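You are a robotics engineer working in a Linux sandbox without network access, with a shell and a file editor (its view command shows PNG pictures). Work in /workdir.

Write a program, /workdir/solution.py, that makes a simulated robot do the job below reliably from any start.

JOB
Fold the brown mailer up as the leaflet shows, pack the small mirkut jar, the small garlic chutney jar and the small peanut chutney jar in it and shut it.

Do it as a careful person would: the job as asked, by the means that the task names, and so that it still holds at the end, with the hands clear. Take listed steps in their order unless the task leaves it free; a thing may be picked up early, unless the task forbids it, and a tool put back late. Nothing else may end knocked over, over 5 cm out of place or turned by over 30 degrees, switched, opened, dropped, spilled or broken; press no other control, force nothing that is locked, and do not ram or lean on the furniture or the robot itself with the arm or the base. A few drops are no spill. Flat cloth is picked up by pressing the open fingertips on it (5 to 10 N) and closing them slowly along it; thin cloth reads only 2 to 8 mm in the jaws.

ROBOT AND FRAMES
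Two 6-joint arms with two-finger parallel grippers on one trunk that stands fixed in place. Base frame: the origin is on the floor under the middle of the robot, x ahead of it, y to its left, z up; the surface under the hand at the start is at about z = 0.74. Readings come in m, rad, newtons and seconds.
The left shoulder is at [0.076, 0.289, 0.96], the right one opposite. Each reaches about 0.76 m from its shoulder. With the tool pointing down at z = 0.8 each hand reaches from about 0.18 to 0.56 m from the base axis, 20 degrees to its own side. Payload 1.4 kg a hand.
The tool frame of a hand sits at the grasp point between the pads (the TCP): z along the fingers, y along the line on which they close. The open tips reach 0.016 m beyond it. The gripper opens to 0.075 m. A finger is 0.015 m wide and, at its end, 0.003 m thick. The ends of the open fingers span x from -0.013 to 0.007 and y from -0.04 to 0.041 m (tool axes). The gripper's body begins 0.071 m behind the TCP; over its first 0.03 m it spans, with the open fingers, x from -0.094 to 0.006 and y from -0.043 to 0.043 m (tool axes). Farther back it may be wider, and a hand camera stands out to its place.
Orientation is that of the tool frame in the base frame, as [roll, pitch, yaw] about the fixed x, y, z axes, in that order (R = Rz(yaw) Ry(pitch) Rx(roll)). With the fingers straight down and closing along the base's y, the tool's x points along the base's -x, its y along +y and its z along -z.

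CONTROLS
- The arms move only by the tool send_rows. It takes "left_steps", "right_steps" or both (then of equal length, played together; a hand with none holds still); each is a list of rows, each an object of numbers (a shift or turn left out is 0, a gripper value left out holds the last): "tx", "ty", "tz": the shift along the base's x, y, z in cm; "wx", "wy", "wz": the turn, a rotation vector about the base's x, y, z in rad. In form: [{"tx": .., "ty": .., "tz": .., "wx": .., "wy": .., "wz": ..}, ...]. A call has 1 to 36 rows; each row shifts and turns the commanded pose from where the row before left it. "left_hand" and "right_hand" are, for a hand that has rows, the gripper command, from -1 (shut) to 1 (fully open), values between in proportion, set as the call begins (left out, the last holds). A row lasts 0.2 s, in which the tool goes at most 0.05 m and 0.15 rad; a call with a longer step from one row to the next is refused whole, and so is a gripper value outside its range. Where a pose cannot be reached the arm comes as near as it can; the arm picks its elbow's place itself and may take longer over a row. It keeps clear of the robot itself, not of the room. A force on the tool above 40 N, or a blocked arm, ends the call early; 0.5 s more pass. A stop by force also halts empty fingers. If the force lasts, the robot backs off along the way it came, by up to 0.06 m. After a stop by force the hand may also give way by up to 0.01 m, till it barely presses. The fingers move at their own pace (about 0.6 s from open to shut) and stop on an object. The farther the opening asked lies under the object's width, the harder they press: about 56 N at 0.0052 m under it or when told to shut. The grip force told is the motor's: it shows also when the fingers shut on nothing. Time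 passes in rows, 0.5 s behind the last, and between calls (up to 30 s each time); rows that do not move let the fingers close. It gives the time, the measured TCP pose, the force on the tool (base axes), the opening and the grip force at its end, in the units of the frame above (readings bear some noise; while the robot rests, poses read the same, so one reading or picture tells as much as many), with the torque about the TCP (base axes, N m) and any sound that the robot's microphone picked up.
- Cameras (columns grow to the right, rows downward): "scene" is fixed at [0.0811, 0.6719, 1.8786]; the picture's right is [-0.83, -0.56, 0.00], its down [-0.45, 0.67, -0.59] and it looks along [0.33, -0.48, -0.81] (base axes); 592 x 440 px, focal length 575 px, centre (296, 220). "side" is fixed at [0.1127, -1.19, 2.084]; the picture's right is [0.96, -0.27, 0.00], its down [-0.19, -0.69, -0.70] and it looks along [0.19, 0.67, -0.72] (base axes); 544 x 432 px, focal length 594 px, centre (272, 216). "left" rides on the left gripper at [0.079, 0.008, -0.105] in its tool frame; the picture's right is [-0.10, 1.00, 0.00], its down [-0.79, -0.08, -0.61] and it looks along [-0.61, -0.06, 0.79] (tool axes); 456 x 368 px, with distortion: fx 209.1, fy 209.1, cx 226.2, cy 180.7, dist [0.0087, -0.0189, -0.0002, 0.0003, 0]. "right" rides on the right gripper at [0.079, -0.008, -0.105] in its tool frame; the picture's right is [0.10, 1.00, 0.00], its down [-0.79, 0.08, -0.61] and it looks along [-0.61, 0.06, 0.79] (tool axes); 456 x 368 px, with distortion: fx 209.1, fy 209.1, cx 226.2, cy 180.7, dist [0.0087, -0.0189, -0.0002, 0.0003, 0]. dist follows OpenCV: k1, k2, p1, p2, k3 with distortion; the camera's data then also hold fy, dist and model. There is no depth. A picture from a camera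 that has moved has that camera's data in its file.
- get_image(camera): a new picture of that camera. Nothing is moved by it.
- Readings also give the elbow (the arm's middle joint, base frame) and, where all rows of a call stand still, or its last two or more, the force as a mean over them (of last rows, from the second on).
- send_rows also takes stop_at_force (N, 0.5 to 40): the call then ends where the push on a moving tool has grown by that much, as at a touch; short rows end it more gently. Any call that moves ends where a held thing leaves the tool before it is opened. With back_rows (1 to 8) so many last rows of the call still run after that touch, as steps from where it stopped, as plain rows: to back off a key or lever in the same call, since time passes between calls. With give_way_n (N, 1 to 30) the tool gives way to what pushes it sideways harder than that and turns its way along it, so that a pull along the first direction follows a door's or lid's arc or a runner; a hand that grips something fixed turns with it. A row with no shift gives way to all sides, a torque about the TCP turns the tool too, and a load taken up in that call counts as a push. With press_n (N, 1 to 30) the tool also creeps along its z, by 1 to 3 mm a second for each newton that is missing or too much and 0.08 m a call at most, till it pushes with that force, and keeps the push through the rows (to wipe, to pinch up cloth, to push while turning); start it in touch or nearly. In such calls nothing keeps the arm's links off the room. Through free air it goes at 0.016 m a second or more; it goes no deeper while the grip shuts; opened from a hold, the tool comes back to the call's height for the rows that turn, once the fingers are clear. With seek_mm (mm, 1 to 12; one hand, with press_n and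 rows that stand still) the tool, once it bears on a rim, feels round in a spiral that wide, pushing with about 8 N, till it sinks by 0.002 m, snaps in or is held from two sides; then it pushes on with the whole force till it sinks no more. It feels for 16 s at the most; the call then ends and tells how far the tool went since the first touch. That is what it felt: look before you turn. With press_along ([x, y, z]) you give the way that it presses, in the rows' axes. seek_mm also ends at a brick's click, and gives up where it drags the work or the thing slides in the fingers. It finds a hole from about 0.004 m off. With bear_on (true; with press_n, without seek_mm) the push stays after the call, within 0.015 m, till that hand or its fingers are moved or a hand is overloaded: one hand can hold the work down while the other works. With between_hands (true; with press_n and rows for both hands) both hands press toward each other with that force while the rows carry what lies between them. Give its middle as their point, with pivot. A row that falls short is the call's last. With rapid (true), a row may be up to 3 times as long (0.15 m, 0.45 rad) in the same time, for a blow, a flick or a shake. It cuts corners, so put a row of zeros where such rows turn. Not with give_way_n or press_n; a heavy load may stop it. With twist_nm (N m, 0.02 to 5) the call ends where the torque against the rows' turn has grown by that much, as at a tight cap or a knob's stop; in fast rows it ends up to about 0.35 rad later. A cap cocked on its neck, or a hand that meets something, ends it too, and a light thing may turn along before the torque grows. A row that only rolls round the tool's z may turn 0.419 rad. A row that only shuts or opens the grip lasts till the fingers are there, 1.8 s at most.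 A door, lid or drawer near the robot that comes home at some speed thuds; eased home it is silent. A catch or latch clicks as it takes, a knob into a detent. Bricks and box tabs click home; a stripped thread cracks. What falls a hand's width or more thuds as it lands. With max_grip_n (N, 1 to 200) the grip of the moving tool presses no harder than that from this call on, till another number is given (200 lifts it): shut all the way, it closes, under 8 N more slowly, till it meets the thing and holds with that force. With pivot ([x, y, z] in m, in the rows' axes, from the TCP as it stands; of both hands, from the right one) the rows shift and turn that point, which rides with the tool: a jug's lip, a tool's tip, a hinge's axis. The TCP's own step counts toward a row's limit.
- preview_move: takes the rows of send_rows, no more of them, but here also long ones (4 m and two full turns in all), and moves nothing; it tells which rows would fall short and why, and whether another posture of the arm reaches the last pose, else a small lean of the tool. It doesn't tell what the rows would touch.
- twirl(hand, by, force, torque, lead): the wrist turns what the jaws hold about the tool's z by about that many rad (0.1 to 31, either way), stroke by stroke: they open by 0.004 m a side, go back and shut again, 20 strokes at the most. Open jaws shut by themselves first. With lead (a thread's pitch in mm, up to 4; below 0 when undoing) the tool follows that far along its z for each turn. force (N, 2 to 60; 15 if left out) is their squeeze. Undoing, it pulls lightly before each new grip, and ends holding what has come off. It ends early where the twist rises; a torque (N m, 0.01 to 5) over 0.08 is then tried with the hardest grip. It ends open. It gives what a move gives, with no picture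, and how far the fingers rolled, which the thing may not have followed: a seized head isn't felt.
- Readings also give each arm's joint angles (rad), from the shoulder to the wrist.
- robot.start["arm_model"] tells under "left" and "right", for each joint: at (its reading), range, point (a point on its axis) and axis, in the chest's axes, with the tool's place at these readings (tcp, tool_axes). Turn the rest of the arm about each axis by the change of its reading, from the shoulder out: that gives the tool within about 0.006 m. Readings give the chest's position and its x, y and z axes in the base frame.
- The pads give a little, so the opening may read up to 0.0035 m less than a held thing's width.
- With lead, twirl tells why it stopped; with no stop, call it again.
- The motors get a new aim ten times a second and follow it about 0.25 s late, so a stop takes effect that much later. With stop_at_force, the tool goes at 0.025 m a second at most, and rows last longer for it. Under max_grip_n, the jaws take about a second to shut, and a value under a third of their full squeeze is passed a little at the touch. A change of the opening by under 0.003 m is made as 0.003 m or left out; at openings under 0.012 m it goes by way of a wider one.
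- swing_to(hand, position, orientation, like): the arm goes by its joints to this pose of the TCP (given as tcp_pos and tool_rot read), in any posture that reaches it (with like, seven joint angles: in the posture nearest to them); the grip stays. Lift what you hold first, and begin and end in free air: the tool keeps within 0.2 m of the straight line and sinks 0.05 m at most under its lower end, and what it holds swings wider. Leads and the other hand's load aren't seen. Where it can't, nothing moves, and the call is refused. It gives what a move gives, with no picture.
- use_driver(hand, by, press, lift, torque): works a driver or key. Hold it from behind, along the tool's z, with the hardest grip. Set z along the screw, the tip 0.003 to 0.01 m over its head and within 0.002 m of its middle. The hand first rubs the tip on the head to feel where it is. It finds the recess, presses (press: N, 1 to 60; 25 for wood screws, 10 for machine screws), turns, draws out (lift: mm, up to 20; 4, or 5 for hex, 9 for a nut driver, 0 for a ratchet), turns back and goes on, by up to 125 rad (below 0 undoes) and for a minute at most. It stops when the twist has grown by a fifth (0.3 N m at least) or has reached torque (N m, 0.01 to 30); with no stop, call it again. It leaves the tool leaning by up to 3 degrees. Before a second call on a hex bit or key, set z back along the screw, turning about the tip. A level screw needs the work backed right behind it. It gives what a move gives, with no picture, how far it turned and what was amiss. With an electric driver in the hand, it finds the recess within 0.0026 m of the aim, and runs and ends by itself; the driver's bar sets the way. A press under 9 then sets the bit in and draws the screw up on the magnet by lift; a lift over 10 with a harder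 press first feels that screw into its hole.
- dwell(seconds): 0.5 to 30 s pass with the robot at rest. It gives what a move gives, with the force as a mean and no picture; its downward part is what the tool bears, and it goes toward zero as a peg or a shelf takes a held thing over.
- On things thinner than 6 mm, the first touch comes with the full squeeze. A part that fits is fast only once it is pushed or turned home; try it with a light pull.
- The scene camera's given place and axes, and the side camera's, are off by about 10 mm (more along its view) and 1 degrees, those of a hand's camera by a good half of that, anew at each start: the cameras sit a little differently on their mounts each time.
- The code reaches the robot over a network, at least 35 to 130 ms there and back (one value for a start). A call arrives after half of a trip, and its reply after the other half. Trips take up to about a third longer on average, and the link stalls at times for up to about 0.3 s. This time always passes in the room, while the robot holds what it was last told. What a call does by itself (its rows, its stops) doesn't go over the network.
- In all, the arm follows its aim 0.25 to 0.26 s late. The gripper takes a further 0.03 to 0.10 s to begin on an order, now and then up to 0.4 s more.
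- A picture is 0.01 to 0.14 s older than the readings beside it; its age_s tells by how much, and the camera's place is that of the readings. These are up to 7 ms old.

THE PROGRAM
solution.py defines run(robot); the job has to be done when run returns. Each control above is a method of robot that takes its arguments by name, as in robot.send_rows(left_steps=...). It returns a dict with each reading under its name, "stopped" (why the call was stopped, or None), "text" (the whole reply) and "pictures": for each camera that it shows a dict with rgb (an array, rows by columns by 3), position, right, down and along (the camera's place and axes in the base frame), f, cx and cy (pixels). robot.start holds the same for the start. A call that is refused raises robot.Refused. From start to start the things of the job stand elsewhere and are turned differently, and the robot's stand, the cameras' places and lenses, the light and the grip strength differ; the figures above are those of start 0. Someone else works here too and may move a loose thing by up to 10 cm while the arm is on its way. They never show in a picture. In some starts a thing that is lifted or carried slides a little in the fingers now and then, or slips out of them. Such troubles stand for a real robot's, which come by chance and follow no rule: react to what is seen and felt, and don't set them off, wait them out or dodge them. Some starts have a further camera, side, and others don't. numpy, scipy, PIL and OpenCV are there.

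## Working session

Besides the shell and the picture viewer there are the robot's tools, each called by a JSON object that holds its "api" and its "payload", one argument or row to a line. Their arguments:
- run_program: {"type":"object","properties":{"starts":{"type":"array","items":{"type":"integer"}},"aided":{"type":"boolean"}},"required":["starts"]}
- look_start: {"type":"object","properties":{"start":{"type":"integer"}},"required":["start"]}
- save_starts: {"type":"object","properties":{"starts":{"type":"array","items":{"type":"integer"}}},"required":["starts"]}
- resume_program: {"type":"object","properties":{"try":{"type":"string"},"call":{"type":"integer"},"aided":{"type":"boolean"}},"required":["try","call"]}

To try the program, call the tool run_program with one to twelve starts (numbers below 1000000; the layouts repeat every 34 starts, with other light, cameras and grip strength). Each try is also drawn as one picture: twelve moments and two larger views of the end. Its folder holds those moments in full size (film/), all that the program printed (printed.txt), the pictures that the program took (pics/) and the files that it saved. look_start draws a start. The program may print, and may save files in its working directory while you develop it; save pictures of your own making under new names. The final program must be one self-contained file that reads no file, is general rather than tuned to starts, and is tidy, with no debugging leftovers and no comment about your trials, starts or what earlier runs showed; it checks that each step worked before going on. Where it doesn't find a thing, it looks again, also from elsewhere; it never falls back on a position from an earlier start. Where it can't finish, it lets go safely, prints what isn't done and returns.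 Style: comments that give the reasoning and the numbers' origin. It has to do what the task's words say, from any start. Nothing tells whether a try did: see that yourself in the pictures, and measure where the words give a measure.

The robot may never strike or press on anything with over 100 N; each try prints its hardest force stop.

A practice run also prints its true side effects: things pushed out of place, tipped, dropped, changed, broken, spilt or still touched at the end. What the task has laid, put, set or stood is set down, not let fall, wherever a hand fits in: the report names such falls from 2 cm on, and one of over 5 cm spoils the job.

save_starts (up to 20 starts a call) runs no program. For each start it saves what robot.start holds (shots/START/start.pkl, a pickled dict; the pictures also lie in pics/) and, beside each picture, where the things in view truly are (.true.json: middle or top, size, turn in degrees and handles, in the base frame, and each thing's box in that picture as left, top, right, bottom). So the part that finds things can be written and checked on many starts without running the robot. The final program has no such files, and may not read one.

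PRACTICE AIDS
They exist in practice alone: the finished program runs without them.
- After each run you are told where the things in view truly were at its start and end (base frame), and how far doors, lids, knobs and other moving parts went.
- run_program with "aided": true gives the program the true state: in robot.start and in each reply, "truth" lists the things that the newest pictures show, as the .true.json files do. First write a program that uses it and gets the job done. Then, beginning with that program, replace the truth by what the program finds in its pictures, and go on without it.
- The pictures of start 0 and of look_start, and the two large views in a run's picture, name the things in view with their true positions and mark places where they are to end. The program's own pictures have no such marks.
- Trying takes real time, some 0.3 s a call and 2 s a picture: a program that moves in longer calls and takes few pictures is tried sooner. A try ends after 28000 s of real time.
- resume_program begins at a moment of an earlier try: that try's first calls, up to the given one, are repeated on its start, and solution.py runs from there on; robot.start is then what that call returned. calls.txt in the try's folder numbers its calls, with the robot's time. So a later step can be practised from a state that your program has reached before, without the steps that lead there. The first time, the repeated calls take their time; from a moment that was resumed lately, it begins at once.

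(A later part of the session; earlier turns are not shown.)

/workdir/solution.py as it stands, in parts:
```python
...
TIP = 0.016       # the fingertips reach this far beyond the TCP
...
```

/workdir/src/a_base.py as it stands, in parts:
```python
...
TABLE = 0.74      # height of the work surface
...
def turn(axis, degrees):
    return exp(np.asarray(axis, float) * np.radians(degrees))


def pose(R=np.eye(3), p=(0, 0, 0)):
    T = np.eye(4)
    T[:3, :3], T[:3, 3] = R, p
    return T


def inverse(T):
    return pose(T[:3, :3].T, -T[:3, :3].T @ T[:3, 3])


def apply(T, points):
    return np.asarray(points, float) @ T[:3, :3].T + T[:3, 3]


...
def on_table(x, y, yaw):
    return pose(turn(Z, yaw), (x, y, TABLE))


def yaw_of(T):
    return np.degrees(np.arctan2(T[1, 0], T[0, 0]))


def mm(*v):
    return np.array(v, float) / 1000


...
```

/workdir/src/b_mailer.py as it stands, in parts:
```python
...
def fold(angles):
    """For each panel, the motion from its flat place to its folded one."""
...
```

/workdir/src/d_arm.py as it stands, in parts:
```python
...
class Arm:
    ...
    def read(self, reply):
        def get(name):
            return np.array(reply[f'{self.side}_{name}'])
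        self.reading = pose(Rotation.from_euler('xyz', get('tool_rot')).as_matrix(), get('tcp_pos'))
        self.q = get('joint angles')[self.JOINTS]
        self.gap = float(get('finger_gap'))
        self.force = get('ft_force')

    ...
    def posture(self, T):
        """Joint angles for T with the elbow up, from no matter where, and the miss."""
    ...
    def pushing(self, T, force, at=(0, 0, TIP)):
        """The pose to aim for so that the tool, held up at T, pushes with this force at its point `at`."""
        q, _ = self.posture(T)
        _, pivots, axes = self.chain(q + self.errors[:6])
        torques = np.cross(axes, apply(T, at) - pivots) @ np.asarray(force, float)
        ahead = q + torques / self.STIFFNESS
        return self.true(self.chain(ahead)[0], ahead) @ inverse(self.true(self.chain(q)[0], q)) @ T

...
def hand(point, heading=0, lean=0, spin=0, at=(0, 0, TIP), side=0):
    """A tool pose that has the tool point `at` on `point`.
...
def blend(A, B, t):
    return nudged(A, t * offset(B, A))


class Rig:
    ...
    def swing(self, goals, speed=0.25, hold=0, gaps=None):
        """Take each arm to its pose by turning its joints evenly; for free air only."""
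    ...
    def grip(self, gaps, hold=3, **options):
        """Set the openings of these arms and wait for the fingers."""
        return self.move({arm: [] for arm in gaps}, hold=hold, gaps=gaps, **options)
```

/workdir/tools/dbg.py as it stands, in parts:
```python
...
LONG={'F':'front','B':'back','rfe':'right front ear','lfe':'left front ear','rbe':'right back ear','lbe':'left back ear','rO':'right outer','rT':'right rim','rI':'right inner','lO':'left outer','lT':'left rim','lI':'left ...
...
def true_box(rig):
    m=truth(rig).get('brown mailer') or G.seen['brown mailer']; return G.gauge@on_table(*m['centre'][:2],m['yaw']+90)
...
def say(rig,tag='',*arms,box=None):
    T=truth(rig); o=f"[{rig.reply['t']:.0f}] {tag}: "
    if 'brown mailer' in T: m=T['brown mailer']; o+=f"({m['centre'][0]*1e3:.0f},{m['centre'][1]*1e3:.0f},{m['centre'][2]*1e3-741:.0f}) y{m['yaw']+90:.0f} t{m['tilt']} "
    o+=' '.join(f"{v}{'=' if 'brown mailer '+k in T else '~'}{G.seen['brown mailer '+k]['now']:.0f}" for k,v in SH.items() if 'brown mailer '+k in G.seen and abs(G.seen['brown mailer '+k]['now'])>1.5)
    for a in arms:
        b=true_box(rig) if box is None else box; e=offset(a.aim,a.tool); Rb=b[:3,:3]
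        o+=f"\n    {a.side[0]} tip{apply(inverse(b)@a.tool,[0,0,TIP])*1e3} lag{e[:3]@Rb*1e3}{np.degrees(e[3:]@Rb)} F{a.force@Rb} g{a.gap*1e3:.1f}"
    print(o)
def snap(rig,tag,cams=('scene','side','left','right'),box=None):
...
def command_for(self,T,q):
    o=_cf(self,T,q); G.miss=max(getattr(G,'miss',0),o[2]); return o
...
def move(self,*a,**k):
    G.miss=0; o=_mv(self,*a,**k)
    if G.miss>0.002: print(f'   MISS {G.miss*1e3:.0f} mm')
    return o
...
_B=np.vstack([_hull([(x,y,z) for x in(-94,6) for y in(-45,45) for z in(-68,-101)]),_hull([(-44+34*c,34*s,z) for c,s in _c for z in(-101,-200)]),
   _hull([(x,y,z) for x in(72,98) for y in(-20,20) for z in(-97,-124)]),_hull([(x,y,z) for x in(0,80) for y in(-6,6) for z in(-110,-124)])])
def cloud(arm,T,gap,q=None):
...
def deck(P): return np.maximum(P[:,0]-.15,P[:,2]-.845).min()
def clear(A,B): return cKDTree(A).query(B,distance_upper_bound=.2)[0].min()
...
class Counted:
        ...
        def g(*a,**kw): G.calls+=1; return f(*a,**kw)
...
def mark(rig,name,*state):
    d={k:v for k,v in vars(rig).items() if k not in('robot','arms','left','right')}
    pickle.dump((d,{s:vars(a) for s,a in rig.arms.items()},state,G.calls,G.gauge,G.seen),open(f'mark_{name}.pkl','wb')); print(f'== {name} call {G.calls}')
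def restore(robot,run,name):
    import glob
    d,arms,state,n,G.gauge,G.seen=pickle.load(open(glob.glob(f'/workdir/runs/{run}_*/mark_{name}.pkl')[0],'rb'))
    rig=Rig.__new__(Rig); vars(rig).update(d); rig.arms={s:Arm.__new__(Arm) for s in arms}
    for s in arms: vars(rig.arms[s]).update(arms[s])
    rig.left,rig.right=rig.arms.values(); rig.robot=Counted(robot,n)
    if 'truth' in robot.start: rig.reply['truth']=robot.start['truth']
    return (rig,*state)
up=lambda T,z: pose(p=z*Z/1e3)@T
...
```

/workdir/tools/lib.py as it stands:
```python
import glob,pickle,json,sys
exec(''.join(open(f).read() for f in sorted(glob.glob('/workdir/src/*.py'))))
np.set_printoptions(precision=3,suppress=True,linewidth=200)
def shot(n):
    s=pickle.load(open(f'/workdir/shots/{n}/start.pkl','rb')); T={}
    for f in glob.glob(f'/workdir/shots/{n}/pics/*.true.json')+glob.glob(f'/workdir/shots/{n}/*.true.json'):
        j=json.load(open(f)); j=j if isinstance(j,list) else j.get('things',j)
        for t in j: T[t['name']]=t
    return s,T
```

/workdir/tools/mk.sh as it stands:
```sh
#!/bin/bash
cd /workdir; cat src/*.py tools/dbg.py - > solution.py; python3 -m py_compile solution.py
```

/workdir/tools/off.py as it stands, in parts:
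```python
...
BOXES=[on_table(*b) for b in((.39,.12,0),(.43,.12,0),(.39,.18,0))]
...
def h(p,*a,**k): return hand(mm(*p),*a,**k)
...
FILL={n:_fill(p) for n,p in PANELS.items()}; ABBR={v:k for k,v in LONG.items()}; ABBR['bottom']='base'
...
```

View /workdir/v/s.png

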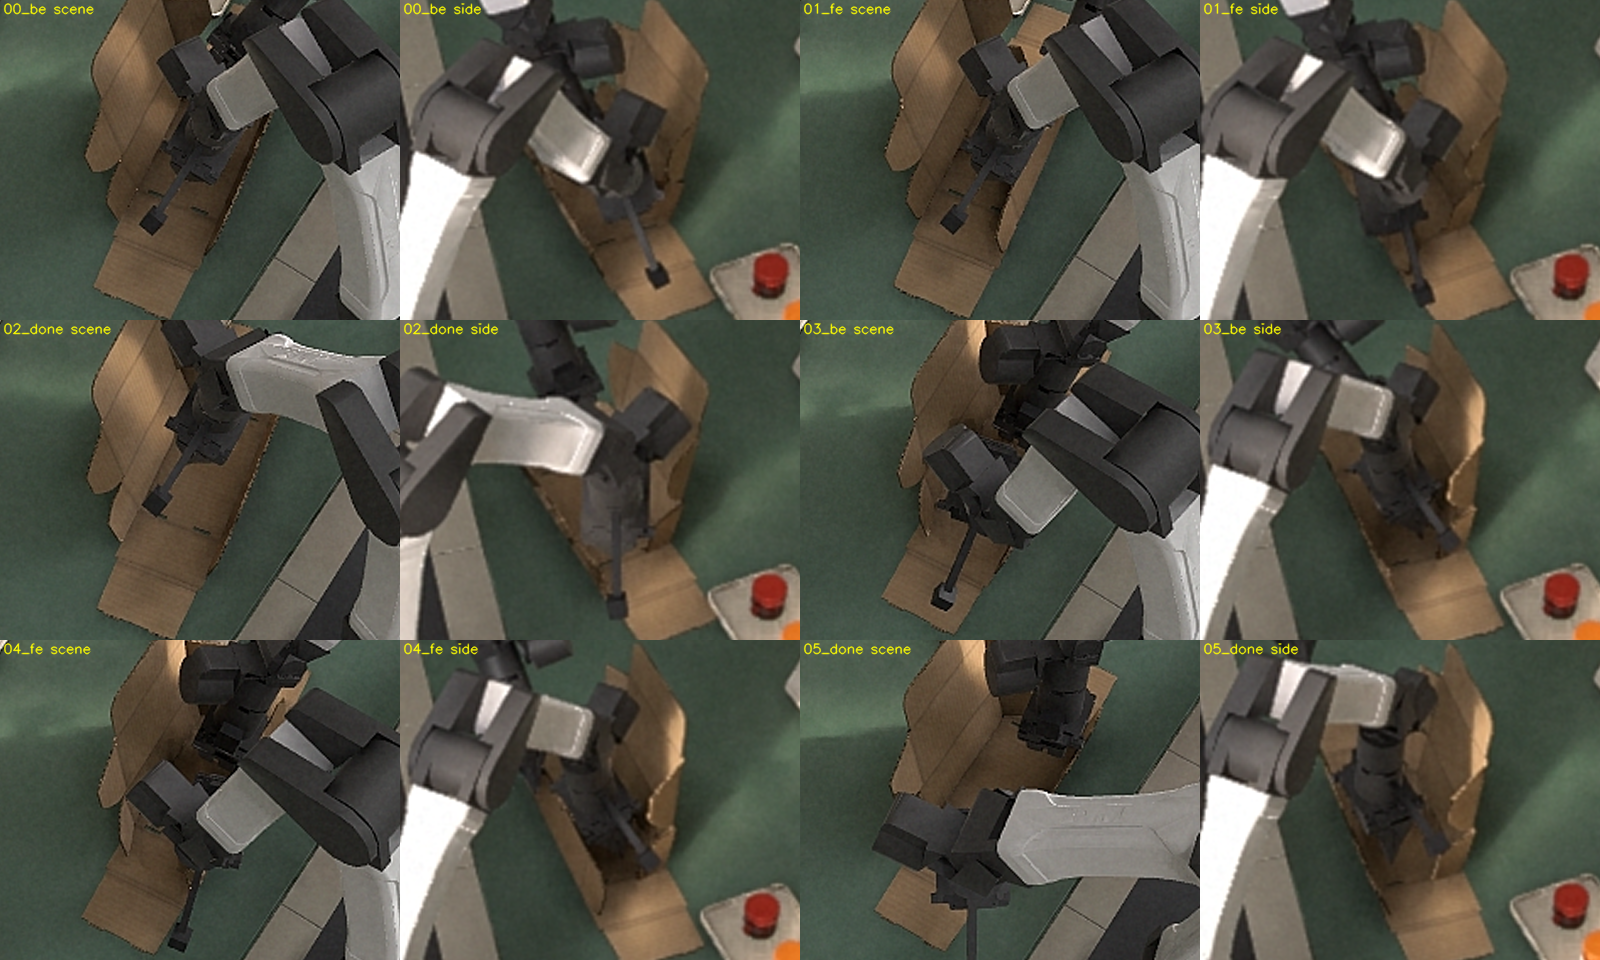

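```bash
cd /workdir; cat >> tools/off.py <<'E'

def path(tag,way,side,gap=0,other=None,near=12,n=4,boxes=None,og=0):
    "way: [(T, angles dict)], in box frame"
    a,o=(L,R) if side=='l' else (R,L); best={}; out=tag+': '
    pts=[(blend(A,B,t),{k:(1-t)*aa.get(k,0)+t*ab.get(k,0) for k in {*aa,*ab}},i+t) for i,((A,aa),(B,ab)) in enumerate(zip(way,way[1:])) for t in np.arange(n)/n]+[(*way[-1],len(way)-1)]
    for bi,b in enumerate(boxes or BOXES):
        q=a.posture(b@pts[0][0])[0]; mg=(9,0,0); miss=0; dk=hh=1; low=1
        CO=cloud(o,b@other,og,o.posture(b@other)[0])[::2] if other is not None else None
        for T,A,t in pts:
            _,q,m=a.command_for(b@T,q); miss=max(miss,m); g=np.minimum(q-a.limits[:,0],a.limits[:,1]-q); mg=min(mg,(g.min(),g.argmin()+1,t))
            C=cloud(a,b@T,gap,q); dk=min(dk,deck(C)); low=min(low,C[:len(_B),2].min()-TABLE)
            if CO is not None: hh=min(hh,clear(CO,C[::3]))
            if bi: continue
            fr=fold({LONG[k]:v for k,v in A.items()}); C=apply(inverse(b),C); nb,nf=len(_B),2*len(_F)
            for part,Q in (('body',C[:nb]),('fing',C[nb:nb+nf]),('arm',C[nb+nf:])):
                tr=cKDTree(Q)
                for nm,F in FILL.items():
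                    d,i=tr.query(apply(fr[nm],F),distance_upper_bound=near/1e3); j=d.argmin()
                    if d[j]<1: best.setdefault(f'{part}-{ABBR[nm]}',[]).append((round(d[j]*1e3),t))
        out+=(f'MISS{miss*1e3:.0f} ' if miss>1e-3 else '')+f'j{mg[1]}={np.degrees(mg[0]):.0f}@{mg[2]} '+(f'DECK{dk*1e3:.0f} ' if dk<.025 else '')+(f'hands{hh*1e3:.0f} ' if hh<.1 else '')+'| '
    print(out+f'low {low*1e3:.0f}\n     '+'  '.join(f'{k}:{min(v)[0]}@{min(v)[1]}({v[0][1]}-{v[-1][1]})' for k,v in best.items()))
E
python3 - <<'E'
exec(open('tools/off.py').read())
BOXES[:]=[on_table(.39,.12,0),on_table(.43,.18,0)]
def ear(s,phi,hd,lean=42,spin=0,off=5,d=38,wall=84,ht=15):
    n=('left' if s>0 else 'right')+' back ear'
    p=apply(fold({'back':wall,n:phi})[n],mm(56.5+ht,s*(95+d),-off))
    return hand(p,-s*hd,lean,-s*spin)
for s in (-1,1):
    hold=h((10,-s*50,3),0,13,s*90,side=s*15); k='rl'[s>0]+'be'
    for B in (78,90):
      for nm,W in (('a',((0,55,55,45,22),(30,50,55,45,7),(60,45,52,40,5),(90,45,48,30,4),(145,50,45,25,2))),
                   ('b',((0,60,60,55,20),(30,55,60,55,7),(60,50,55,45,5),(90,50,50,30,4),(145,55,45,25,2)))):
        if s>0 and B==90: continue
        path(f'{k} {nm} B{B}',[(ear(s,*w),{'F':78,'B':B,'L':5,k:w[0]}) for w in W],'rl'[s>0],other=hold,near=18)
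def fe(s,phi,d=31,ht=32,wall=80):
    n=('left' if s>0 else 'right')+' front ear'
    T=hand(mm(-56.5-ht,s*(95+d),1.5),0,90,0)@pose(turn(Z,0))
    T=pose(np.column_stack([-s*Y,np.cross(X,-s*Y),X]),mm(-56.5-ht-16,s*(95+d),1.5))
    return fold({'front':wall,n:phi})[n]@T
for s in (-1,1):
    k='rl'[s>0]+'fe'
    for hold in (h((10,-s*65,3),0,13,s*90,side=s*20),h((0,-s*160,3),0,0,0,side=s*28)):
        path(k,[(fe(s,p),{'F':80,'B':78,'L':5,k:p,k[0]+'be':70}) for p in (20,50,80,110,145)],'rl'[s>0],other=hold,gap=.003,near=15,n=2)
E
```

```text
rbe a B78: j4=41@1.0 hands13 | j4=52@1.0 hands13 | low 10
     fing-rbe:0@1.0(0.0-4)  fing-rO:10@0.75(0.0-3.5)  body-rfe:4@3.0(1.75-3.75)  fing-base:12@3.5(2.75-4)
rbe b B78: j4=30@1.0 hands18 | j4=41@1.0 hands18 | low 7
     fing-rbe:0@0.25(0.0-4)  fing-rO:10@0.75(0.0-3.5)  fing-rT:16@0.25(0.0-0.5)  body-rfe:6@3.0(0.5-3.75)  body-rI:17@2.75(2.75-2.75)  fing-base:12@3.5(2.75-4)
rbe a B90: j4=41@1.0 hands13 | j4=52@1.0 hands13 | low 10
     body-rW:1@0.0(0.0-4)  fing-rbe:0@1.25(0.0-4)  fing-rO:10@0.75(0.0-3.5)  fing-rW:5@0.0(0.0-0.25)  body-rfe:4@3.0(1.75-3.75)  fing-base:12@3.5(2.75-4)  body-L:7@4(3.75-4)  body-T:16@4(4-4)  arm-T:12@4(4-4)
rbe b B90: j4=30@1.0 hands18 | j4=41@1.0 hands18 | low 7
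     body-rW:9@4(0.0-4)  fing-rbe:0@0.75(0.0-4)  fing-rO:10@0.75(0.0-3.5)  fing-rT:16@0.25(0.0-0.5)  body-rfe:6@3.0(0.5-3.75)  body-rI:17@2.75(2.75-2.75)  fing-base:12@3.5(2.75-4)  body-L:8@4(3.75-4)  body-T:16@4(4-4)  arm-T:7@4(4-4)
lbe a B78: j3=23@2.0 hands11 | j6=13@0.0 hands11 | low 10
     fing-lbe:0@0.0(0.0-4)  fing-lO:9@0.75(0.0-3.5)  body-lfe:5@3.0(1.5-3.75)  fing-base:12@3.75(2.75-4)  body-F:17@3.25(3.25-3.25)
lbe b B78: j6=7@0.0 hands17 | MISS26 j6=1@0.0 hands17 | low 7
     fing-lbe:0@2.0(0.0-4)  fing-lO:10@0.75(0.0-3.5)  fing-lT:16@0.25(0.0-0.5)  body-lfe:7@3.0(0.5-3.5)  body-lI:17@2.75(2.75-2.75)  fing-base:12@3.75(2.75-4)
rfe: j6=4@0.0 hands1 | MISS22 j6=2@0.0 hands1 | low 110
     fing-rfe:2@0.0(0.0-4)  fing-F:2@4(3.5-4)
rfe: j6=4@0.0 | MISS22 j6=2@0.0 | low 110
     fing-rfe:2@0.0(0.0-4)  fing-F:2@4(3.5-4)
lfe: j3=36@0.0 hands1 | j3=47@0.0 hands1 | low 110
     fing-lfe:2@0.0(0.0-4)  arm-T:6@2.5(2.0-3.0)  fing-F:2@4(3.5-4)
lfe: j3=36@0.0 | j3=47@0.0 | low 110
     fing-lfe:2@0.0(0.0-4)  arm-T:6@2.5(2.0-3.0)  fing-F:2@4(3.5-4)
```

```bash
cd /workdir; python3 - <<'E'
exec(open('tools/off.py').read())
BOXES[:]=[on_table(.39,.12,0),on_table(.43,.18,0)]
def ear(s,phi,hd,lean=42,spin=0,off=5,d=38,wall=84,ht=17):
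    n=('left' if s>0 else 'right')+' back ear'
    p=apply(fold({'back':wall,n:phi})[n],mm(56.5+ht,s*(95+d),-off))
    return hand(p,-s*hd,lean,-s*spin)
for s in (-1,1):
    hold=h((10,-s*58,3),0,13,s*90,side=s*15); k='rl'[s>0]+'be'
    for B in (78,86):
      for nm,W in (('a',((0,52,52,48,22),(30,52,48,42,7),(60,55,45,35,5),(90,58,44,28,4),(145,60,44,25,2))),):
        path(f'{k} {nm} B{B}',[(ear(s,*w),{'F':78,'B':B,'L':5,k:w[0]}) for w in W],'rl'[s>0],other=hold,near=18)
E
```

```text
rbe a B78: j3=48@1.0 hands29 | j6=61@0.0 hands29 | low 22
     body-rW:15@0.0(0.0-0.0)  fing-rbe:0@0.25(0.0-4)  fing-rW:17@0.0(0.0-0.0)  fing-rO:12@0.75(0.25-3.5)  fing-base:14@3.75(3.0-4)
rbe a B86: j3=48@1.0 hands29 | j6=61@0.0 hands29 | low 22
     body-rW:2@0.0(0.0-4)  fing-rbe:0@1.0(0.0-4)  fing-rW:8@0.0(0.0-0.25)  fing-rO:12@0.75(0.25-3.5)  fing-base:14@3.75(3.0-4)  body-L:14@4(4-4)  arm-T:13@4(4-4)
lbe a B78: j6=26@0.0 hands29 | j6=15@0.0 hands29 | low 22
     body-lW:16@0.0(0.0-0.0)  fing-lbe:1@0.0(0.0-4)  fing-lW:17@0.0(0.0-0.0)  fing-lO:12@0.75(0.25-3.5)  fing-base:14@3.75(3.0-4)
lbe a B86: j6=26@0.0 hands29 | j6=15@0.0 hands29 | low 22
     body-lW:2@0.0(0.0-4)  fing-lbe:0@2.5(0.0-4)  fing-lW:8@0.0(0.0-0.25)  fing-lO:12@0.75(0.25-3.5)  fing-base:14@3.75(3.0-4)  body-L:16@4(4-4)  arm-T:17@4(4-4)
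```

```bash
cd /workdir; tools/mk.sh <<'E'
def run(robot):
    rig,box=restore(robot,'034','back'); L,R=rig.left,rig.right
    V=lambda *f: box[:3,:3]@np.array(f,float)
    H=lambda p,*a,**k: box@hand(mm(*p),*a,**k)
    def ear(s,phi,hd,lean,spin,off,force=0,d=38,wall=82,ht=17):
        n=('left' if s>0 else 'right')+' back ear'; M=box@fold({'back':wall,n:phi})[n]
        T=hand(apply(M,mm(56.5+ht,s*(95+d),-off)),yaw_of(box)-s*hd,lean,-s*spin)
        return W.pushing(T,M[:3,2]*force)
    def fe(s,phi,d=31,ht=34,wall=78,twist=0):
        n=('left' if s>0 else 'right')+' front ear'
        return box@fold({'front':wall,n:phi})[n]@pose(np.column_stack([-s*Y,np.cross(X,-s*Y),X])@turn(Z,s*twist),mm(-56.5-ht-16,s*(95+d),1.5))
    for s,W,K in ((-1,R,L),(1,L,R)):
        box=true_box(rig)
        hold=H((10,-s*58,3),0,13,s*90,side=s*15)
        first=ear(s,0,52,52,48,24)
        out=pose(p=V(-.02,s*.04,.01))@first
        if s<0: rig.move({K:H((-10,170,200),-50,50,50)})
        rig.swing({K:up(hold,100),W:up(out,70)},gaps={K:0,W:0})
        rig.move({K:up(hold,10),W:out},speed=.12)
        rig.move({K:[hold,K.pushing(hold,V(0,s*2,-20))],W:[first]},speed=.04); say(rig,'ready',W,box=box)
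        for a in ((0,52,52,48,14,1),(30,52,48,42,7,2),(60,55,45,35,5,2),(90,58,44,28,4,2),(115,59,44,26,4,2),(142,60,44,25,3,2)):
            rig.move({W:ear(s,*a)},speed=.1); say(rig,f'be{a[0]}')
        rig.move({W:[]},hold=10); say(rig,'held',W,box=box); snap(rig,'be',('scene','side'))
        rig.move({W:[ear(s,100,58,44,28,10),ear(s,70,58,44,28,25),H((10,s*170,110),-s*58,35,-s*20)]},speed=.15)
        hold2=H((0,-s*160,3),0,0,0,side=s*28)
        rig.move({K:[hold,up(hold,90),up(hold2,90),up(hold2,10)]},speed=.15)
        box=true_box(rig)
        rig.swing({W:up(fe(s,5,twist=25),60)},gaps={W:.045})
        rig.move({K:[hold2,K.pushing(hold2,V(0,s*4,-16))],W:[up(fe(s,5,twist=25),40),fe(s,5,twist=25)]},speed=.05); say(rig,'over',W,box=box)
        rig.move({W:fe(s,30)},gaps={W:0},max_grip_n=15,speed=.03,hold=3); say(rig,'grip',W,box=box)
        for a in (60,90,120,145):
            rig.move({W:[fe(s,a-15),fe(s,a)]},speed=.1); say(rig,f'fe{a}')
        rig.move({W:[]},hold=8); say(rig,'held',W,box=box); snap(rig,'fe',('scene','side'))
        rig.move({W:[fe(s,120),fe(s,95),fe(s,75)]},speed=.1)
        rig.grip({W:.025}); rig.move({W:up(fe(s,75),60),K:[hold2,up(hold2,90)]},speed=.12); say(rig,'done'); snap(rig,'done',('scene','side'))
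    mark(rig,'ears',box)
E
```

```text
(no output)
```

{"api": "resume_program", "payload": {
  "try": "034_start0",
  "call": 61,
  "aided": true
}}

```text
start 0: the program ran to its end; ended at 186 s after 59 calls; force stops 0; side effects: none; picture: runs/036_start0/film.png
truly, at the start (base frame, m): brown mailer middle [0.384, 0.118, 0.741], turned -84.0 degrees; small mirkut jar middle [0.551, -0.104, 0.766], turned -152.0 degrees; brown mailer inside top [0.388, 0.118, 0.743], turned -84.0 degrees; small garlic chutney jar middle [0.563, -0.185, 0.766], turned -152.0 degrees; small peanut chutney jar middle [0.575, -0.266, 0.766], turned -152.0 degrees; brown mailer front wall middle [0.295, 0.108, 0.741], turned to 0.0 degrees (shut 90.0, open 0.0); brown mailer right front ear middle [0.309, -0.011, 0.741], turned to -0.0 degrees (shut 90.0, open 0.0); brown mailer right outer wall middle [0.398, -0.014, 0.741], turned to -0.0 degrees (shut 90.0, open 0.0); brown mailer left front ear middle [0.283, 0.228, 0.741], turned to -0.0 degrees (shut 90.0, open 0.0); brown mailer right wall top middle [0.402, -0.05, 0.741], turned to 0.0 degrees (shut 90.0, open 0.0); brown mailer back wall middle [0.474, 0.127, 0.741], turned to -0.0 degrees (shut 90.0, open 0.0); brown mailer left outer wall middle [0.37, 0.249, 0.741], turned to -0.0 degrees (shut 90.0, open 0.0); brown mailer right back ear middle [0.485, 0.008, 0.741], turned to 0.0 degrees (shut 90.0, open 0.0); rice tin middle [0.365, -0.585, 0.762], turned -90.0 degrees; brown mailer right inner wall middle [0.406, -0.086, 0.741], turned to 0.0 degrees (shut 90.0, open 0.0); brown mailer left wall top middle [0.366, 0.286, 0.741], turned to 0.0 degrees (shut 90.0, open 0.0)
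truly, at the end (base frame, m): brown mailer middle [0.386, 0.116, 0.741], turned -82.0 degrees; small mirkut jar middle [0.551, -0.104, 0.766], turned -152.0 degrees; brown mailer inside top [0.389, 0.116, 0.743], turned -82.0 degrees; small garlic chutney jar middle [0.563, -0.185, 0.766], turned -152.0 degrees; small peanut chutney jar middle [0.575, -0.266, 0.766], turned -152.0 degrees; brown mailer left front ear middle [0.331, 0.21, 0.778], turned to 75.3 degrees (shut 90.0, open 0.0); brown mailer right back ear middle [0.447, 0.02, 0.78], turned to 70.2 degrees (shut 90.0, open 0.0); brown mailer right front ear middle [0.36, 0.01, 0.778], turned to 76.6 degrees (shut 90.0, open 0.0); brown mailer right wall top middle [0.41, -0.051, 0.742], turned to 1.0 degrees (shut 90.0, open 0.0); brown mailer right outer wall middle [0.405, -0.015, 0.741], turned to -0.0 degrees (shut 90.0, open 0.0); brown mailer right lid wing middle [0.498, 0.019, 0.856], turned to -0.8 degrees (shut 90.0, open 0.0); brown mailer right inner wall middle [0.415, -0.087, 0.742], turned to -0.0 degrees (shut 90.0, open 0.0); brown mailer left outer wall middle [0.366, 0.246, 0.742], turned to 0.0 degrees (shut 90.0, open 0.0); brown mailer left back ear middle [0.432, 0.244, 0.773], turned to 9.3 degrees (shut 90.0, open 0.0); brown mailer front wall middle [0.322, 0.106, 0.774], turned to 76.5 degrees (shut 90.0, open 0.0); brown mailer left wall top middle [0.361, 0.283, 0.742], turned to 0.3 degrees (shut 90.0, open 0.0)
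truly, parts that move: brown mailer front wall turns from 90 (shut) to 0 (open) degrees: 0 at the start, 0 to 78.6 on the way, 76.5 at the end; brown mailer right front ear turns from 90 (shut) to 0 (open) degrees: -0 at the start, -0.6 to 144.4 on the way, 76.6 at the end; brown mailer right outer wall turns from 90 (shut) to 0 (open) degrees: -0 at the start, -0 to -0 on the way, -0 at the end; brown mailer left front ear turns from 90 (shut) to 0 (open) degrees: -0 at the start, -0.6 to 143.1 on the way, 75.3 at the end; brown mailer right wall top turns from 90 (shut) to 0 (open) degrees: 0 at the start, 0 to 1.3 on the way, 1 at the end; brown mailer back wall turns from 90 (shut) to 0 (open) degrees: -0 at the start, -0 to 81.6 on the way, 68 at the end; brown mailer left outer wall turns from 90 (shut) to 0 (open) degrees: -0 at the start, -0 to -0 on the way, 0 at the end; brown mailer right back ear turns from 90 (shut) to 0 (open) degrees: 0 at the start, -1.8 to 126.7 on the way, 70.2 at the end
15: (383,127,0) y11 t0 F=76 B=75 rbe=104 L~6
[103] be142: (383,127,0) y11 t0 F=76 B=68 rbe=126 L~6
[106] held: (383,127,0) y11 t0 F=76 B=68 rbe=127 L~6
    r tip[ 41.2 -67.6  31.4] lag[2.  6.2 1.2][ 0.7 -0.4  0.4] F[-1.8 -2.   0.9] g0.0
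[120] over: (383,127,0) y11 t0 F=76 B~67 rbe=70 L~6
    r tip[ -61.  -126.    38.3] lag[ 0.   0.2 -3. ][-0.2  0.  -0.1] F[0.6 1.1 0.3] g44.4
[121] grip: (383,127,1) y11 t0 F=78 B~67 rfe=12 rbe=70 L~6
    r tip[ -55.  -125.3   37.1] lag[6.3 3.3 0.8][ 0.4 -1.1 -0.1] F[-6.4 -4.2  0.9] g21.0
[123] fe60: (382,126,1) y10 t0 F=78 B~67 rfe=60 rbe=70 L~6
[124] fe90: (382,126,1) y10 t0 F=77 B~67 rfe=90 rbe=70 L~6
[126] fe120: (382,126,1) y10 t0 F=77 B=67 rfe=119 rbe=70 L~6
[128] fe145: (383,126,0) y11 t0 F=77 B=67 rfe=144 rbe=70 L~6
[130] held: (383,126,0) y11 t0 F=77 B=67 rfe=144 rbe=70 L~6
    r tip[-45.8 -68.3  40.1] lag[-0.3 -1.3 -1.6][-0.1  0.3  0.9] F[ 1.4  1.7 -0.2] g2.7
[137] done: (383,126,0) y11 t0 F=76 B~67 rfe=77 rbe=70 L~6
[146] ready: (385,115,0) y8 t0 F=76 B=67 rfe=77 rbe=70 L~6
    l tip[ 84.8 135.6  15.5] lag[-0.6 -2.5 -0.7][-0.3  0.4 -0.2] F[-0.6  1.1  1. ] g0.0
[147] be0: (385,115,0) y8 t0 F=76 B=67 rfe=77 rbe=70 lbe=2 L~6
[148] be30: (385,115,0) y8 t0 F=76 B=69 rfe=77 rbe=70 lbe=9 L~6
[149] be60: (385,115,0) y8 t0 F=76 B=69 rfe=77 rbe=70 lbe=9 L~6
[150] be90: (385,115,0) y8 t0 F=76 B=69 rfe=77 rbe=70 lbe=9 L~6
[151] be115: (385,115,0) y8 t0 F=76 B=69 rfe=77 rbe=70 lbe=9 L~6
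[152] be142: (385,115,0) y8 t0 F=76 B=69 rfe=77 rbe=70 lbe=9 L~6
[155] held: (385,115,0) y8 t0 F=76 B=69 rfe=77 rbe=70 lbe=9 L~6
    l tip[42.4 64.4 30.1] lag[ 1.6 -1.9  1.1][-0.  -0.1  0.3] F[-1.7  0.7  0.3] g0.0
[169] over: (385,115,0) y9 t0 F=76 B~69 rfe=77 rbe=70 lbe=9 L~6
    l tip[-60.6 126.4  37.2] lag[-0.2 -0.6 -1.8][0.3 0.3 0.2] F[-0.4  0.   1.7] g44.7
[171] grip: (385,115,1) y9 t0 F=79 B~69 rfe=77 lfe=12 rbe=70 lbe=9 L~6
    l tip[-55.4 126.   37.1] lag[ 6.7 -4.1  0.8][-0.5 -1.2  0.1] F[ 3.5 -2.1 -1.4] g15.3
[173] fe60: (386,116,1) y8 t0 F=78 B~69 rfe=77 lfe=58 rbe=70 lbe=9 L~6
[174] fe90: (386,116,0) y8 t0 F=77 B~69 rfe=77 lfe=88 rbe=70 lbe=9 L~6
[176] fe120: (386,116,1) y8 t0 F=77 B=68 rfe=77 lfe=118 rbe=70 lbe=9 L~6
[177] fe145: (386,116,1) y8 t0 F=77 B=68 rfe=77 lfe=143 rbe=70 lbe=9 L~6
[179] held: (386,116,1) y8 t0 F=77 B=68 rfe=77 lfe=143 rbe=70 lbe=9 L~6
    l tip[-44.   69.6  40.4] lag[-2.2  0.  -1.9][ 0.3  0.  -0.8] F[-1.  -0.4  0.5] g2.4
[186] done: (386,116,0) y8 t0 F=76 B~68 rfe=77 lfe=75 rbe=70 lbe=9 L~6
== ears call 120
```

```bash
cd /workdir; head -24 runs/036*/printed.txt
```

```text
[98] ready: (383,127,0) y10 t0 F=76 B=75 rbe=-2 L~6
    r tip[  88.6 -139.7   20.6] lag[-4.2  6.5 -5.7][0.4 0.9 1.1] F[-0.8 -3.   1.5] g0.0
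[99] be0: (383,127,0) y10 t0 F=76 B=75 rbe=3 L~6
[100] be30: (383,127,0) y10 t0 F=76 B=81 rbe=20 L~6
[101] be60: (383,127,0) y10 t0 F=76 B=82 rbe=50 L~6
[102] be90: (383,127,0) y11 t0 F=76 B=77 rbe=84 L~6
[102] be115: (383,127,0) y11 t0 F=76 B=75 rbe=104 L~6
[103] be142: (383,127,0) y11 t0 F=76 B=68 rbe=126 L~6
[106] held: (383,127,0) y11 t0 F=76 B=68 rbe=127 L~6
    r tip[ 41.2 -67.6  31.4] lag[2.  6.2 1.2][ 0.7 -0.4  0.4] F[-1.8 -2.   0.9] g0.0
[120] over: (383,127,0) y11 t0 F=76 B~67 rbe=70 L~6
    r tip[ -61.  -126.    38.3] lag[ 0.   0.2 -3. ][-0.2  0.  -0.1] F[0.6 1.1 0.3] g44.4
[121] grip: (383,127,1) y11 t0 F=78 B~67 rfe=12 rbe=70 L~6
    r tip[ -55.  -125.3   37.1] lag[6.3 3.3 0.8][ 0.4 -1.1 -0.1] F[-6.4 -4.2  0.9] g21.0
[123] fe60: (382,126,1) y10 t0 F=78 B~67 rfe=60 rbe=70 L~6
[124] fe90: (382,126,1) y10 t0 F=77 B~67 rfe=90 rbe=70 L~6
[126] fe120: (382,126,1) y10 t0 F=77 B=67 rfe=119 rbe=70 L~6
[128] fe145: (383,126,0) y11 t0 F=77 B=67 rfe=144 rbe=70 L~6
[130] held: (383,126,0) y11 t0 F=77 B=67 rfe=144 rbe=70 L~6
    r tip[-45.8 -68.3  40.1] lag[-0.3 -1.3 -1.6][-0.1  0.3  0.9] F[ 1.4  1.7 -0.2] g2.7
[137] done: (383,126,0) y11 t0 F=76 B~67 rfe=77 rbe=70 L~6
[146] ready: (385,115,0) y8 t0 F=76 B=67 rfe=77 rbe=70 L~6
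    l tip[ 84.8 135.6  15.5] lag[-0.6 -2.5 -0.7][-0.3  0.4 -0.2] F[-0.6  1.1  1. ] g0.0
[147] be0: (385,115,0) y8 t0 F=76 B=67 rfe=77 rbe=70 lbe=2 L~6
```

```bash
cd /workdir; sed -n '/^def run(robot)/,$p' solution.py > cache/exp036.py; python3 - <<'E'
exec(open('tools/off.py').read())
BOXES[:]=[on_table(.39,.12,0),on_table(.43,.18,0)]
def ear(s,phi,hd,lean=42,spin=0,off=5,d=38,wall=80,ht=17,g=.045):
    n=('left' if s>0 else 'right')+' back ear'
    p=apply(fold({'back':wall,n:phi})[n],mm(56.5+ht,s*(95+d),-off))
    return hand(p,-s*hd,lean,-s*spin,at=(0,s*g/2,TIP))
for s in (-1,1):
    hold=h((10,-s*58,3),0,13,s*90,side=s*15); k='rl'[s>0]+'be'
    for B in (72,82):
        path(f'{k} in B{B}',[(ear(s,0,*w),{'F':78,'B':B,'L':5}) for w in ((62,47,25,14,75),(62,47,25,20,36))],'rl'[s>0],other=hold,near=22,gap=.045)
        W=((0,62,47,25,12,36),(30,62,45,22,4),(60,62,43,18,3),(90,65,42,15,2),(145,70,42,12,1))
        path(f'{k} B{B}',[(ear(s,*w),{'F':78,'B':B+4,'L':5,k:w[0]}) for w in W],'rl'[s>0],other=hold,near=18,gap=.045)
E
```

```text
rbe in B72: j3=50@0.0 hands89 | j5=67@0.0 hands89 | low 13
     fing-rbe:1@0.5(0.0-1)  fing-rO:1@0.25(0.0-1)  fing-rT:1@0.0(0.0-1)  fing-rI:2@0.0(0.0-0.75)  fing-rW:7@1(0.25-1)  body-rW:21@1(1-1)  fing-base:20@1(1-1)
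rbe B72: j3=50@1.0 hands25 | j2=66@4 hands25 | low 14
     fing-rbe:0@0.25(0.0-4)  fing-rO:1@0.25(0.0-3.25)  fing-rW:9@0.0(0.0-0.25)  fing-base:9@2.75(1.5-4)  fing-rfe:6@3.0(1.75-3.75)  body-rfe:14@3.25(2.5-3.5)  fing-F:17@3.0(3.0-3.25)
rbe in B82: j3=50@0.0 hands89 | j5=67@0.0 hands89 | low 13
     body-rW:2@1(0.0-1)  fing-rbe:1@1(0.0-1)  fing-rO:1@0.25(0.0-1)  fing-rT:1@0.0(0.0-1)  fing-rI:2@0.0(0.0-0.75)  fing-rW:0@1(0.0-1)  fing-base:20@1(1-1)
rbe B82: j3=50@1.0 hands25 | j2=66@4 hands25 | low 14
     body-rW:2@0.0(0.0-0.75)  fing-rbe:0@0.25(0.0-4)  fing-rO:1@0.25(0.0-3.25)  fing-rW:0@0.25(0.0-4)  fing-base:9@2.75(1.5-4)  fing-rfe:6@3.0(1.75-3.75)  body-rfe:14@3.25(2.5-3.5)  fing-F:17@3.0(3.0-3.25)  arm-T:7@4(3.75-4)  body-L:17@4(4-4)  fing-L:14@4(4-4)
lbe in B72: j6=25@0.0 hands89 | j6=14@0.0 hands89 | low 13
     fing-lbe:1@0.5(0.0-1)  fing-lO:1@0.0(0.0-1)  fing-lT:0@0.0(0.0-1)  fing-lI:1@0.0(0.0-0.75)  fing-lW:7@1(0.25-1)  body-lW:21@1(1-1)  fing-base:20@1(1-1)
lbe B72: j6=34@0.0 hands25 | j6=22@0.0 hands25 | low 14
     fing-lbe:0@1.25(0.0-4)  fing-lO:1@0.0(0.0-3.25)  fing-lW:9@0.0(0.0-0.25)  fing-base:9@2.75(1.5-4)  fing-lfe:6@3.0(1.75-3.75)  body-lfe:14@3.25(2.5-3.5)  fing-F:17@3.0(3.0-3.25)
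lbe in B82: j6=25@0.0 hands89 | j6=14@0.0 hands89 | low 13
     body-lW:2@1(0.0-1)  fing-lbe:1@1(0.0-1)  fing-lO:1@0.0(0.0-1)  fing-lT:0@0.0(0.0-1)  fing-lI:1@0.0(0.0-0.75)  fing-lW:0@0.75(0.0-1)  fing-base:20@1(1-1)
lbe B82: j6=34@0.0 hands25 | j6=22@0.0 hands25 | low 14
     body-lW:2@0.0(0.0-0.5)  fing-lbe:0@3.0(0.0-4)  fing-lO:1@0.0(0.0-3.25)  fing-lW:0@0.25(0.0-4)  fing-base:9@2.75(1.5-4)  fing-lfe:6@3.0(1.75-3.75)  body-lfe:14@3.25(2.5-3.5)  fing-F:17@3.0(3.0-3.25)  body-L:17@4(4-4)  fing-L:14@4(4-4)  arm-T:14@4(4-4)  arm-lW:17@4(4-4)
```

```bash
cd /workdir; cat > /tmp/o.py <<'E'
exec(open('tools/off.py').read())
from scipy.optimize import differential_evolution
C0=np.vstack([_B[::2],_F,_F*[1,-1,1]]); nb=len(_B[::2])
def trees(B):
    fr=fold({'back':B,'lid':5,'front':77})
    return {n:cKDTree(apply(fr[n],FILL[n])) for n in ('right back ear','right wing','lid','back','right front ear','front')}
TS=[trees(70),trees(82)]
allc=cKDTree(np.vstack([t[n].data for t in TS for n in t]))
def f(x,show=False):
    hd,lean,spin,z,Xt,Yt=x
    T=h((Xt,Yt,z),hd,lean,spin); P=apply(T,C0)
    c=allc.query(P,distance_upper_bound=.03)[0]; c=min(c.min(),.03)-.0015
    low=min(P[:nb,2].min()-.008,P[nb:,2].min()+.002)
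    jar=np.maximum.reduce([.09-P[:,0],P[:,1]+.225,P[:,2]-.05]).min()
    F=P[nb:]; F=F[F[:,2]<.036]; ov=(F[:,1].max()+.1475) if len(F) else -1
    sc=min(c,low,jar,ov-.004)-max(0,hd+spin-105)*.001
    if show: print(np.round(x),f'clear {c*1e3:.0f} low {low*1e3:.0f} jar {jar*1e3:.0f} overlap {ov*1e3:.0f}')
    return -sc
for sp in ((-120,-50),(-50,10),(10,80)):
    r=differential_evolution(f,[(20,95),(20,70),sp,(8,34),(68,110),(-140,-110)],popsize=8,maxiter=40,seed=1,polish=False); f(r.x,True)
E
time python3 /tmp/o.py
```

```text
[  94.   29. -112.   31.  110. -130.] clear 17 low 31 jar 18 overlap 22
[  93.   48.  -49.   33.  109. -132.] clear 13 low 30 jar 13 overlap 18
[  42.   54.   53.   27.   88. -140.] clear -0 low 24 jar 28 overlap 15
real	0m16.446s
user	0m16.275s
sys	0m0.095s
```

```bash
cd /workdir; python3 - <<'E'
exec(open('tools/off.py').read())
BOXES[:]=[on_table(.39,.12,0),on_table(.43,.18,0)]
def ear(s,phi,hd,lean=42,spin=0,off=5,d=38,wall=80,ht=20):
    n=('left' if s>0 else 'right')+' back ear'
    p=apply(fold({'back':wall,n:phi})[n],mm(56.5+ht,s*(95+d),-off))
    return hand(p,-s*hd,lean,-s*spin)
for s in (-1,1):
    hold=h((10,-s*58,3),0,13,s*90,side=s*15); k='rl'[s>0]+'be'
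    for B in (72,84):
        W=((0,85,50,-88,22,70),(0,85,50,-88,22,31),(45,80,50,-88,7,40),(58,45,50,-75,6,40),(65,42,48,-10,5),(85,55,44,28,4),(142,60,44,25,3))
        path(f'{k} B{B}',[(ear(s,*w),{'F':78,'B':B,'L':5,k:w[0]}) for w in W],'rl'[s>0],other=hold,near=20)
E
```

```text
rbe B72: j5=42@0.0 hands32 | j5=44@0.0 hands32 | low 27
     fing-rbe:0@1.75(0.25-6)  body-rW:19@1.0(1.0-1.0)  fing-rO:17@1.25(1.25-4.5)  fing-base:19@5.75(5.5-6)
rbe B84: j5=42@0.0 hands32 | j5=44@0.0 hands32 | low 27
     fing-rbe:1@3.0(0.25-6)  fing-rO:17@1.25(1.25-4.5)  body-rW:5@4.25(3.5-6)  fing-rW:10@3.5(3.5-4.25)  fing-base:19@5.75(5.5-6)  body-L:19@6(6-6)
lbe B72: j4=28@0.0 hands32 | MISS283 j3=1@0.75 hands32 | low 27
     fing-lbe:0@4.75(0.25-6)  body-lW:18@1.25(1.0-1.25)  fing-lO:17@1.25(1.25-4.5)  fing-base:19@5.75(5.5-6)
lbe B84: j4=28@0.0 hands32 | MISS283 j3=1@0.75 hands32 | low 27
     fing-lbe:0@5.0(0.25-6)  fing-lO:17@1.25(1.25-4.5)  body-lW:5@4.25(3.5-6)  fing-lW:10@3.5(3.5-4.25)  fing-base:19@5.75(5.5-6)
```

```bash
cd /workdir; python3 - <<'E'
s=open('cache/exp036.py').read()
s=s.replace("wall=82,ht=17","wall=80,ht=20")
s=s.replace("""first=ear(s,0,52,52,48,24)
        out=pose(p=V(-.02,s*.04,.01))@first""","""first=ear(s,0,80,50,-88,22,d=31)
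        out=ear(s,0,80,48,-88,18,d=68,ht=35)""")
s=s.replace("""rig.move({K:[hold,K.pushing(hold,V(0,s*2,-20))],W:[first]},speed=.04)""","""rig.move({K:[hold,K.pushing(hold,V(0,s*2,-20))],W:[out,first]},speed=.05)""")
s=s.replace("((0,52,52,48,14,1),(30,52,48,42,7,2),(60,55,45,35,5,2),(90,58,44,28,4,2),(115,59,44,26,4,2),(142,60,44,25,3,2))","((20,80,50,-88,8,2,32),(45,78,50,-88,7,2,38),(58,45,50,-75,6,2,39),(65,42,48,-10,5,2),(85,55,44,28,4,2),(115,59,44,26,4,2),(142,60,44,25,3,2))")
s=s.replace("rig.swing({K:up(hold,100),W:up(out,70)}","rig.swing({K:up(hold,100),W:pose(p=V(-.03,s*.03,.07))@out}")
s=s.replace("for a in (60,90,120,145):\n            rig.move({W:[fe(s,a-15),fe(s,a)]},speed=.1); say(rig,f'fe{a}')","rig.move({W:[fe(s,a) for a in range(40,146,15)]},speed=.1)")
s=s.replace("; say(rig,'over',W,box=box)","").replace("; say(rig,'grip',W,box=box)","").replace("say(rig,'held',W,box=box); snap(rig,'fe',('scene','side'))","")
open('cache/exp037.py','w').write(s)
E
tools/mk.sh < cache/exp037.py
```

```text
(no output)
```

{"api": "resume_program", "payload": {
  "try": "034_start0",
  "call": 61,
  "aided": true
}}

```text
start 0: the program ran to its end; ended at 186 s after 51 calls; force stops 0; side effects: none; picture: runs/037_start0/film.png
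truly, at the start (base frame, m): brown mailer middle [0.384, 0.118, 0.741], turned -84.0 degrees; small mirkut jar middle [0.551, -0.104, 0.766], turned -152.0 degrees; brown mailer inside top [0.388, 0.118, 0.743], turned -84.0 degrees; small garlic chutney jar middle [0.563, -0.185, 0.766], turned -152.0 degrees; small peanut chutney jar middle [0.575, -0.266, 0.766], turned -152.0 degrees; brown mailer front wall middle [0.295, 0.108, 0.741], turned to 0.0 degrees (shut 90.0, open 0.0); brown mailer right front ear middle [0.309, -0.011, 0.741], turned to -0.0 degrees (shut 90.0, open 0.0); brown mailer right outer wall middle [0.398, -0.014, 0.741], turned to -0.0 degrees (shut 90.0, open 0.0); brown mailer left front ear middle [0.283, 0.228, 0.741], turned to -0.0 degrees (shut 90.0, open 0.0); brown mailer right wall top middle [0.402, -0.05, 0.741], turned to 0.0 degrees (shut 90.0, open 0.0); brown mailer back wall middle [0.474, 0.127, 0.741], turned to -0.0 degrees (shut 90.0, open 0.0); brown mailer left outer wall middle [0.37, 0.249, 0.741], turned to -0.0 degrees (shut 90.0, open 0.0); brown mailer right back ear middle [0.485, 0.008, 0.741], turned to 0.0 degrees (shut 90.0, open 0.0); rice tin middle [0.365, -0.585, 0.762], turned -90.0 degrees; brown mailer right inner wall middle [0.406, -0.086, 0.741], turned to 0.0 degrees (shut 90.0, open 0.0); brown mailer left wall top middle [0.366, 0.286, 0.741], turned to 0.0 degrees (shut 90.0, open 0.0)
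truly, at the end (base frame, m): brown mailer middle [0.388, 0.121, 0.742], turned -79.0 degrees; small mirkut jar middle [0.55, -0.104, 0.766], turned -149.0 degrees; brown mailer inside top [0.392, 0.122, 0.743], turned -79.0 degrees; small garlic chutney jar middle [0.563, -0.185, 0.766], turned -152.0 degrees; small peanut chutney jar middle [0.575, -0.266, 0.766], turned -152.0 degrees; brown mailer left front ear middle [0.329, 0.213, 0.778], turned to 76.0 degrees (shut 90.0, open 0.0); brown mailer right front ear middle [0.368, 0.014, 0.778], turned to 76.0 degrees (shut 90.0, open 0.0); brown mailer right wall top middle [0.421, -0.044, 0.742], turned to 1.1 degrees (shut 90.0, open 0.0); brown mailer right back ear middle [0.468, 0.018, 0.776], turned to 28.1 degrees (shut 90.0, open 0.0); brown mailer right inner wall middle [0.428, -0.08, 0.742], turned to -0.0 degrees (shut 90.0, open 0.0); brown mailer right outer wall middle [0.414, -0.008, 0.742], turned to -0.0 degrees (shut 90.0, open 0.0); brown mailer left back ear middle [0.415, 0.228, 0.781], turned to 79.0 degrees (shut 90.0, open 0.0); brown mailer right lid wing middle [0.504, 0.03, 0.856], turned to 7.0 degrees (shut 90.0, open 0.0); brown mailer left outer wall middle [0.363, 0.251, 0.742], turned to 0.1 degrees (shut 90.0, open 0.0); brown mailer front wall middle [0.325, 0.109, 0.774], turned to 76.5 degrees (shut 90.0, open 0.0); brown mailer left wall top middle [0.356, 0.287, 0.742], turned to 0.4 degrees (shut 90.0, open 0.0)
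truly, parts that move: brown mailer front wall turns from 90 (shut) to 0 (open) degrees: 0 at the start, 0 to 78.2 on the way, 76.5 at the end; brown mailer right front ear turns from 90 (shut) to 0 (open) degrees: -0 at the start, -0.6 to 144.2 on the way, 76 at the end; brown mailer right outer wall turns from 90 (shut) to 0 (open) degrees: -0 at the start, -0.1 to 0.1 on the way, -0 at the end; brown mailer left front ear turns from 90 (shut) to 0 (open) degrees: -0 at the start, -0.6 to 143.7 on the way, 76 at the end; brown mailer right wall top turns from 90 (shut) to 0 (open) degrees: 0 at the start, 0 to 1.3 on the way, 1.1 at the end; brown mailer back wall turns from 90 (shut) to 0 (open) degrees: -0 at the start, -0 to 86.1 on the way, 66.8 at the end; brown mailer left outer wall turns from 90 (shut) to 0 (open) degrees: -0 at the start, -0 to 0.2 on the way, 0.1 at the end; brown mailer right back ear turns from 90 (shut) to 0 (open) degrees: 0 at the start, -1.1 to 56.3 on the way, 28.1 at the end
[96] ready: (383,118,0) y8 t0 F=76 B=78 L~6
    r tip[  85.5 -127.2   24.8] lag[-2.3  1.2 -7.6][-0.2  0.6 -0.3] F[-3.8 -1.6  1.9] g0.0
[97] be20: (383,118,0) y8 t0 F=76 B=85 rbe=15 L~6
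[98] be45: (383,118,0) y8 t0 F=76 B=85 rbe=39 L~6
[100] be58: (383,118,0) y8 t0 F=76 B=85 rbe=56 L~6
[102] be65: (388,122,0) y11 t0 F=76 B=78 rbe=28 L~6
[104] be85: (388,122,0) y11 t0 F=76 B=78 rbe=28 L~6 rW=7
[105] be115: (388,122,0) y11 t0 F=76 B=78 rbe=28 L~6 rW=7
[106] be142: (388,122,0) y11 t0 F=76 B=78 rbe=28 L~6 rW=7
[109] held: (388,122,0) y11 t0 F=76 B=78 rbe=28 L~6 rW=7
    r tip[ 43.9 -62.8  39.6] lag[ 0.3  1.4 -3.4][-0.3  0.4 -0.1] F[-1.9 -1.5 -0.3] g0.0
[137] done: (389,121,1) y11 t0 F=76 B~77 rfe=76 rbe=28 L~6 rW=7
[145] ready: (388,121,0) y11 t0 F=76 B=77 rfe=76 rbe=28 L~6 rW~7
    l tip[ 83.3 127.6  18. ] lag[-0.2 -1.6 -1. ][-0.3  0.2  0.3] F[-1.6  0.3  0.8] g0.0
[146] be20: (388,121,0) y11 t0 F=76 B=82 rfe=76 rbe=28 lbe=23 L~6 rW~7
[147] be45: (388,121,0) y11 t0 F=76 B=82 rfe=76 rbe=28 lbe=46 L~6 rW~7
[149] be58: (388,121,0) y11 t0 F=76 B=80 rfe=76 rbe=28 lbe=61 L~6 rW~7
[151] be65: (388,121,0) y11 t0 F=76 B=81 rfe=76 rbe=28 lbe=67 L~6 rW~7
[153] be85: (388,121,0) y11 t0 F=76 B=86 rfe=76 rbe=28 lbe=91 L~6 rW~7
[154] be115: (388,121,0) y11 t0 F=76 B=71 rfe=76 rbe=28 lbe=116 L~6 rW~7
[155] be142: (388,121,0) y11 t0 F=76 B=67 rfe=76 rbe=28 lbe=141 L~6 rW~7
[158] held: (388,121,0) y11 t0 F=76 B=67 rfe=76 rbe=28 lbe=141 L~6 rW~7
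    l tip[38.1 66.1 30.5] lag[ 6.7 -3.5  4. ][-0.3 -1.1  0. ] F[-1.4  1.1  0.6] g0.0
[186] done: (388,121,1) y11 t0 F=76 B~67 rfe=76 lfe=76 rbe=28 lbe=79 L~6 rW=7
== ears call 112
```

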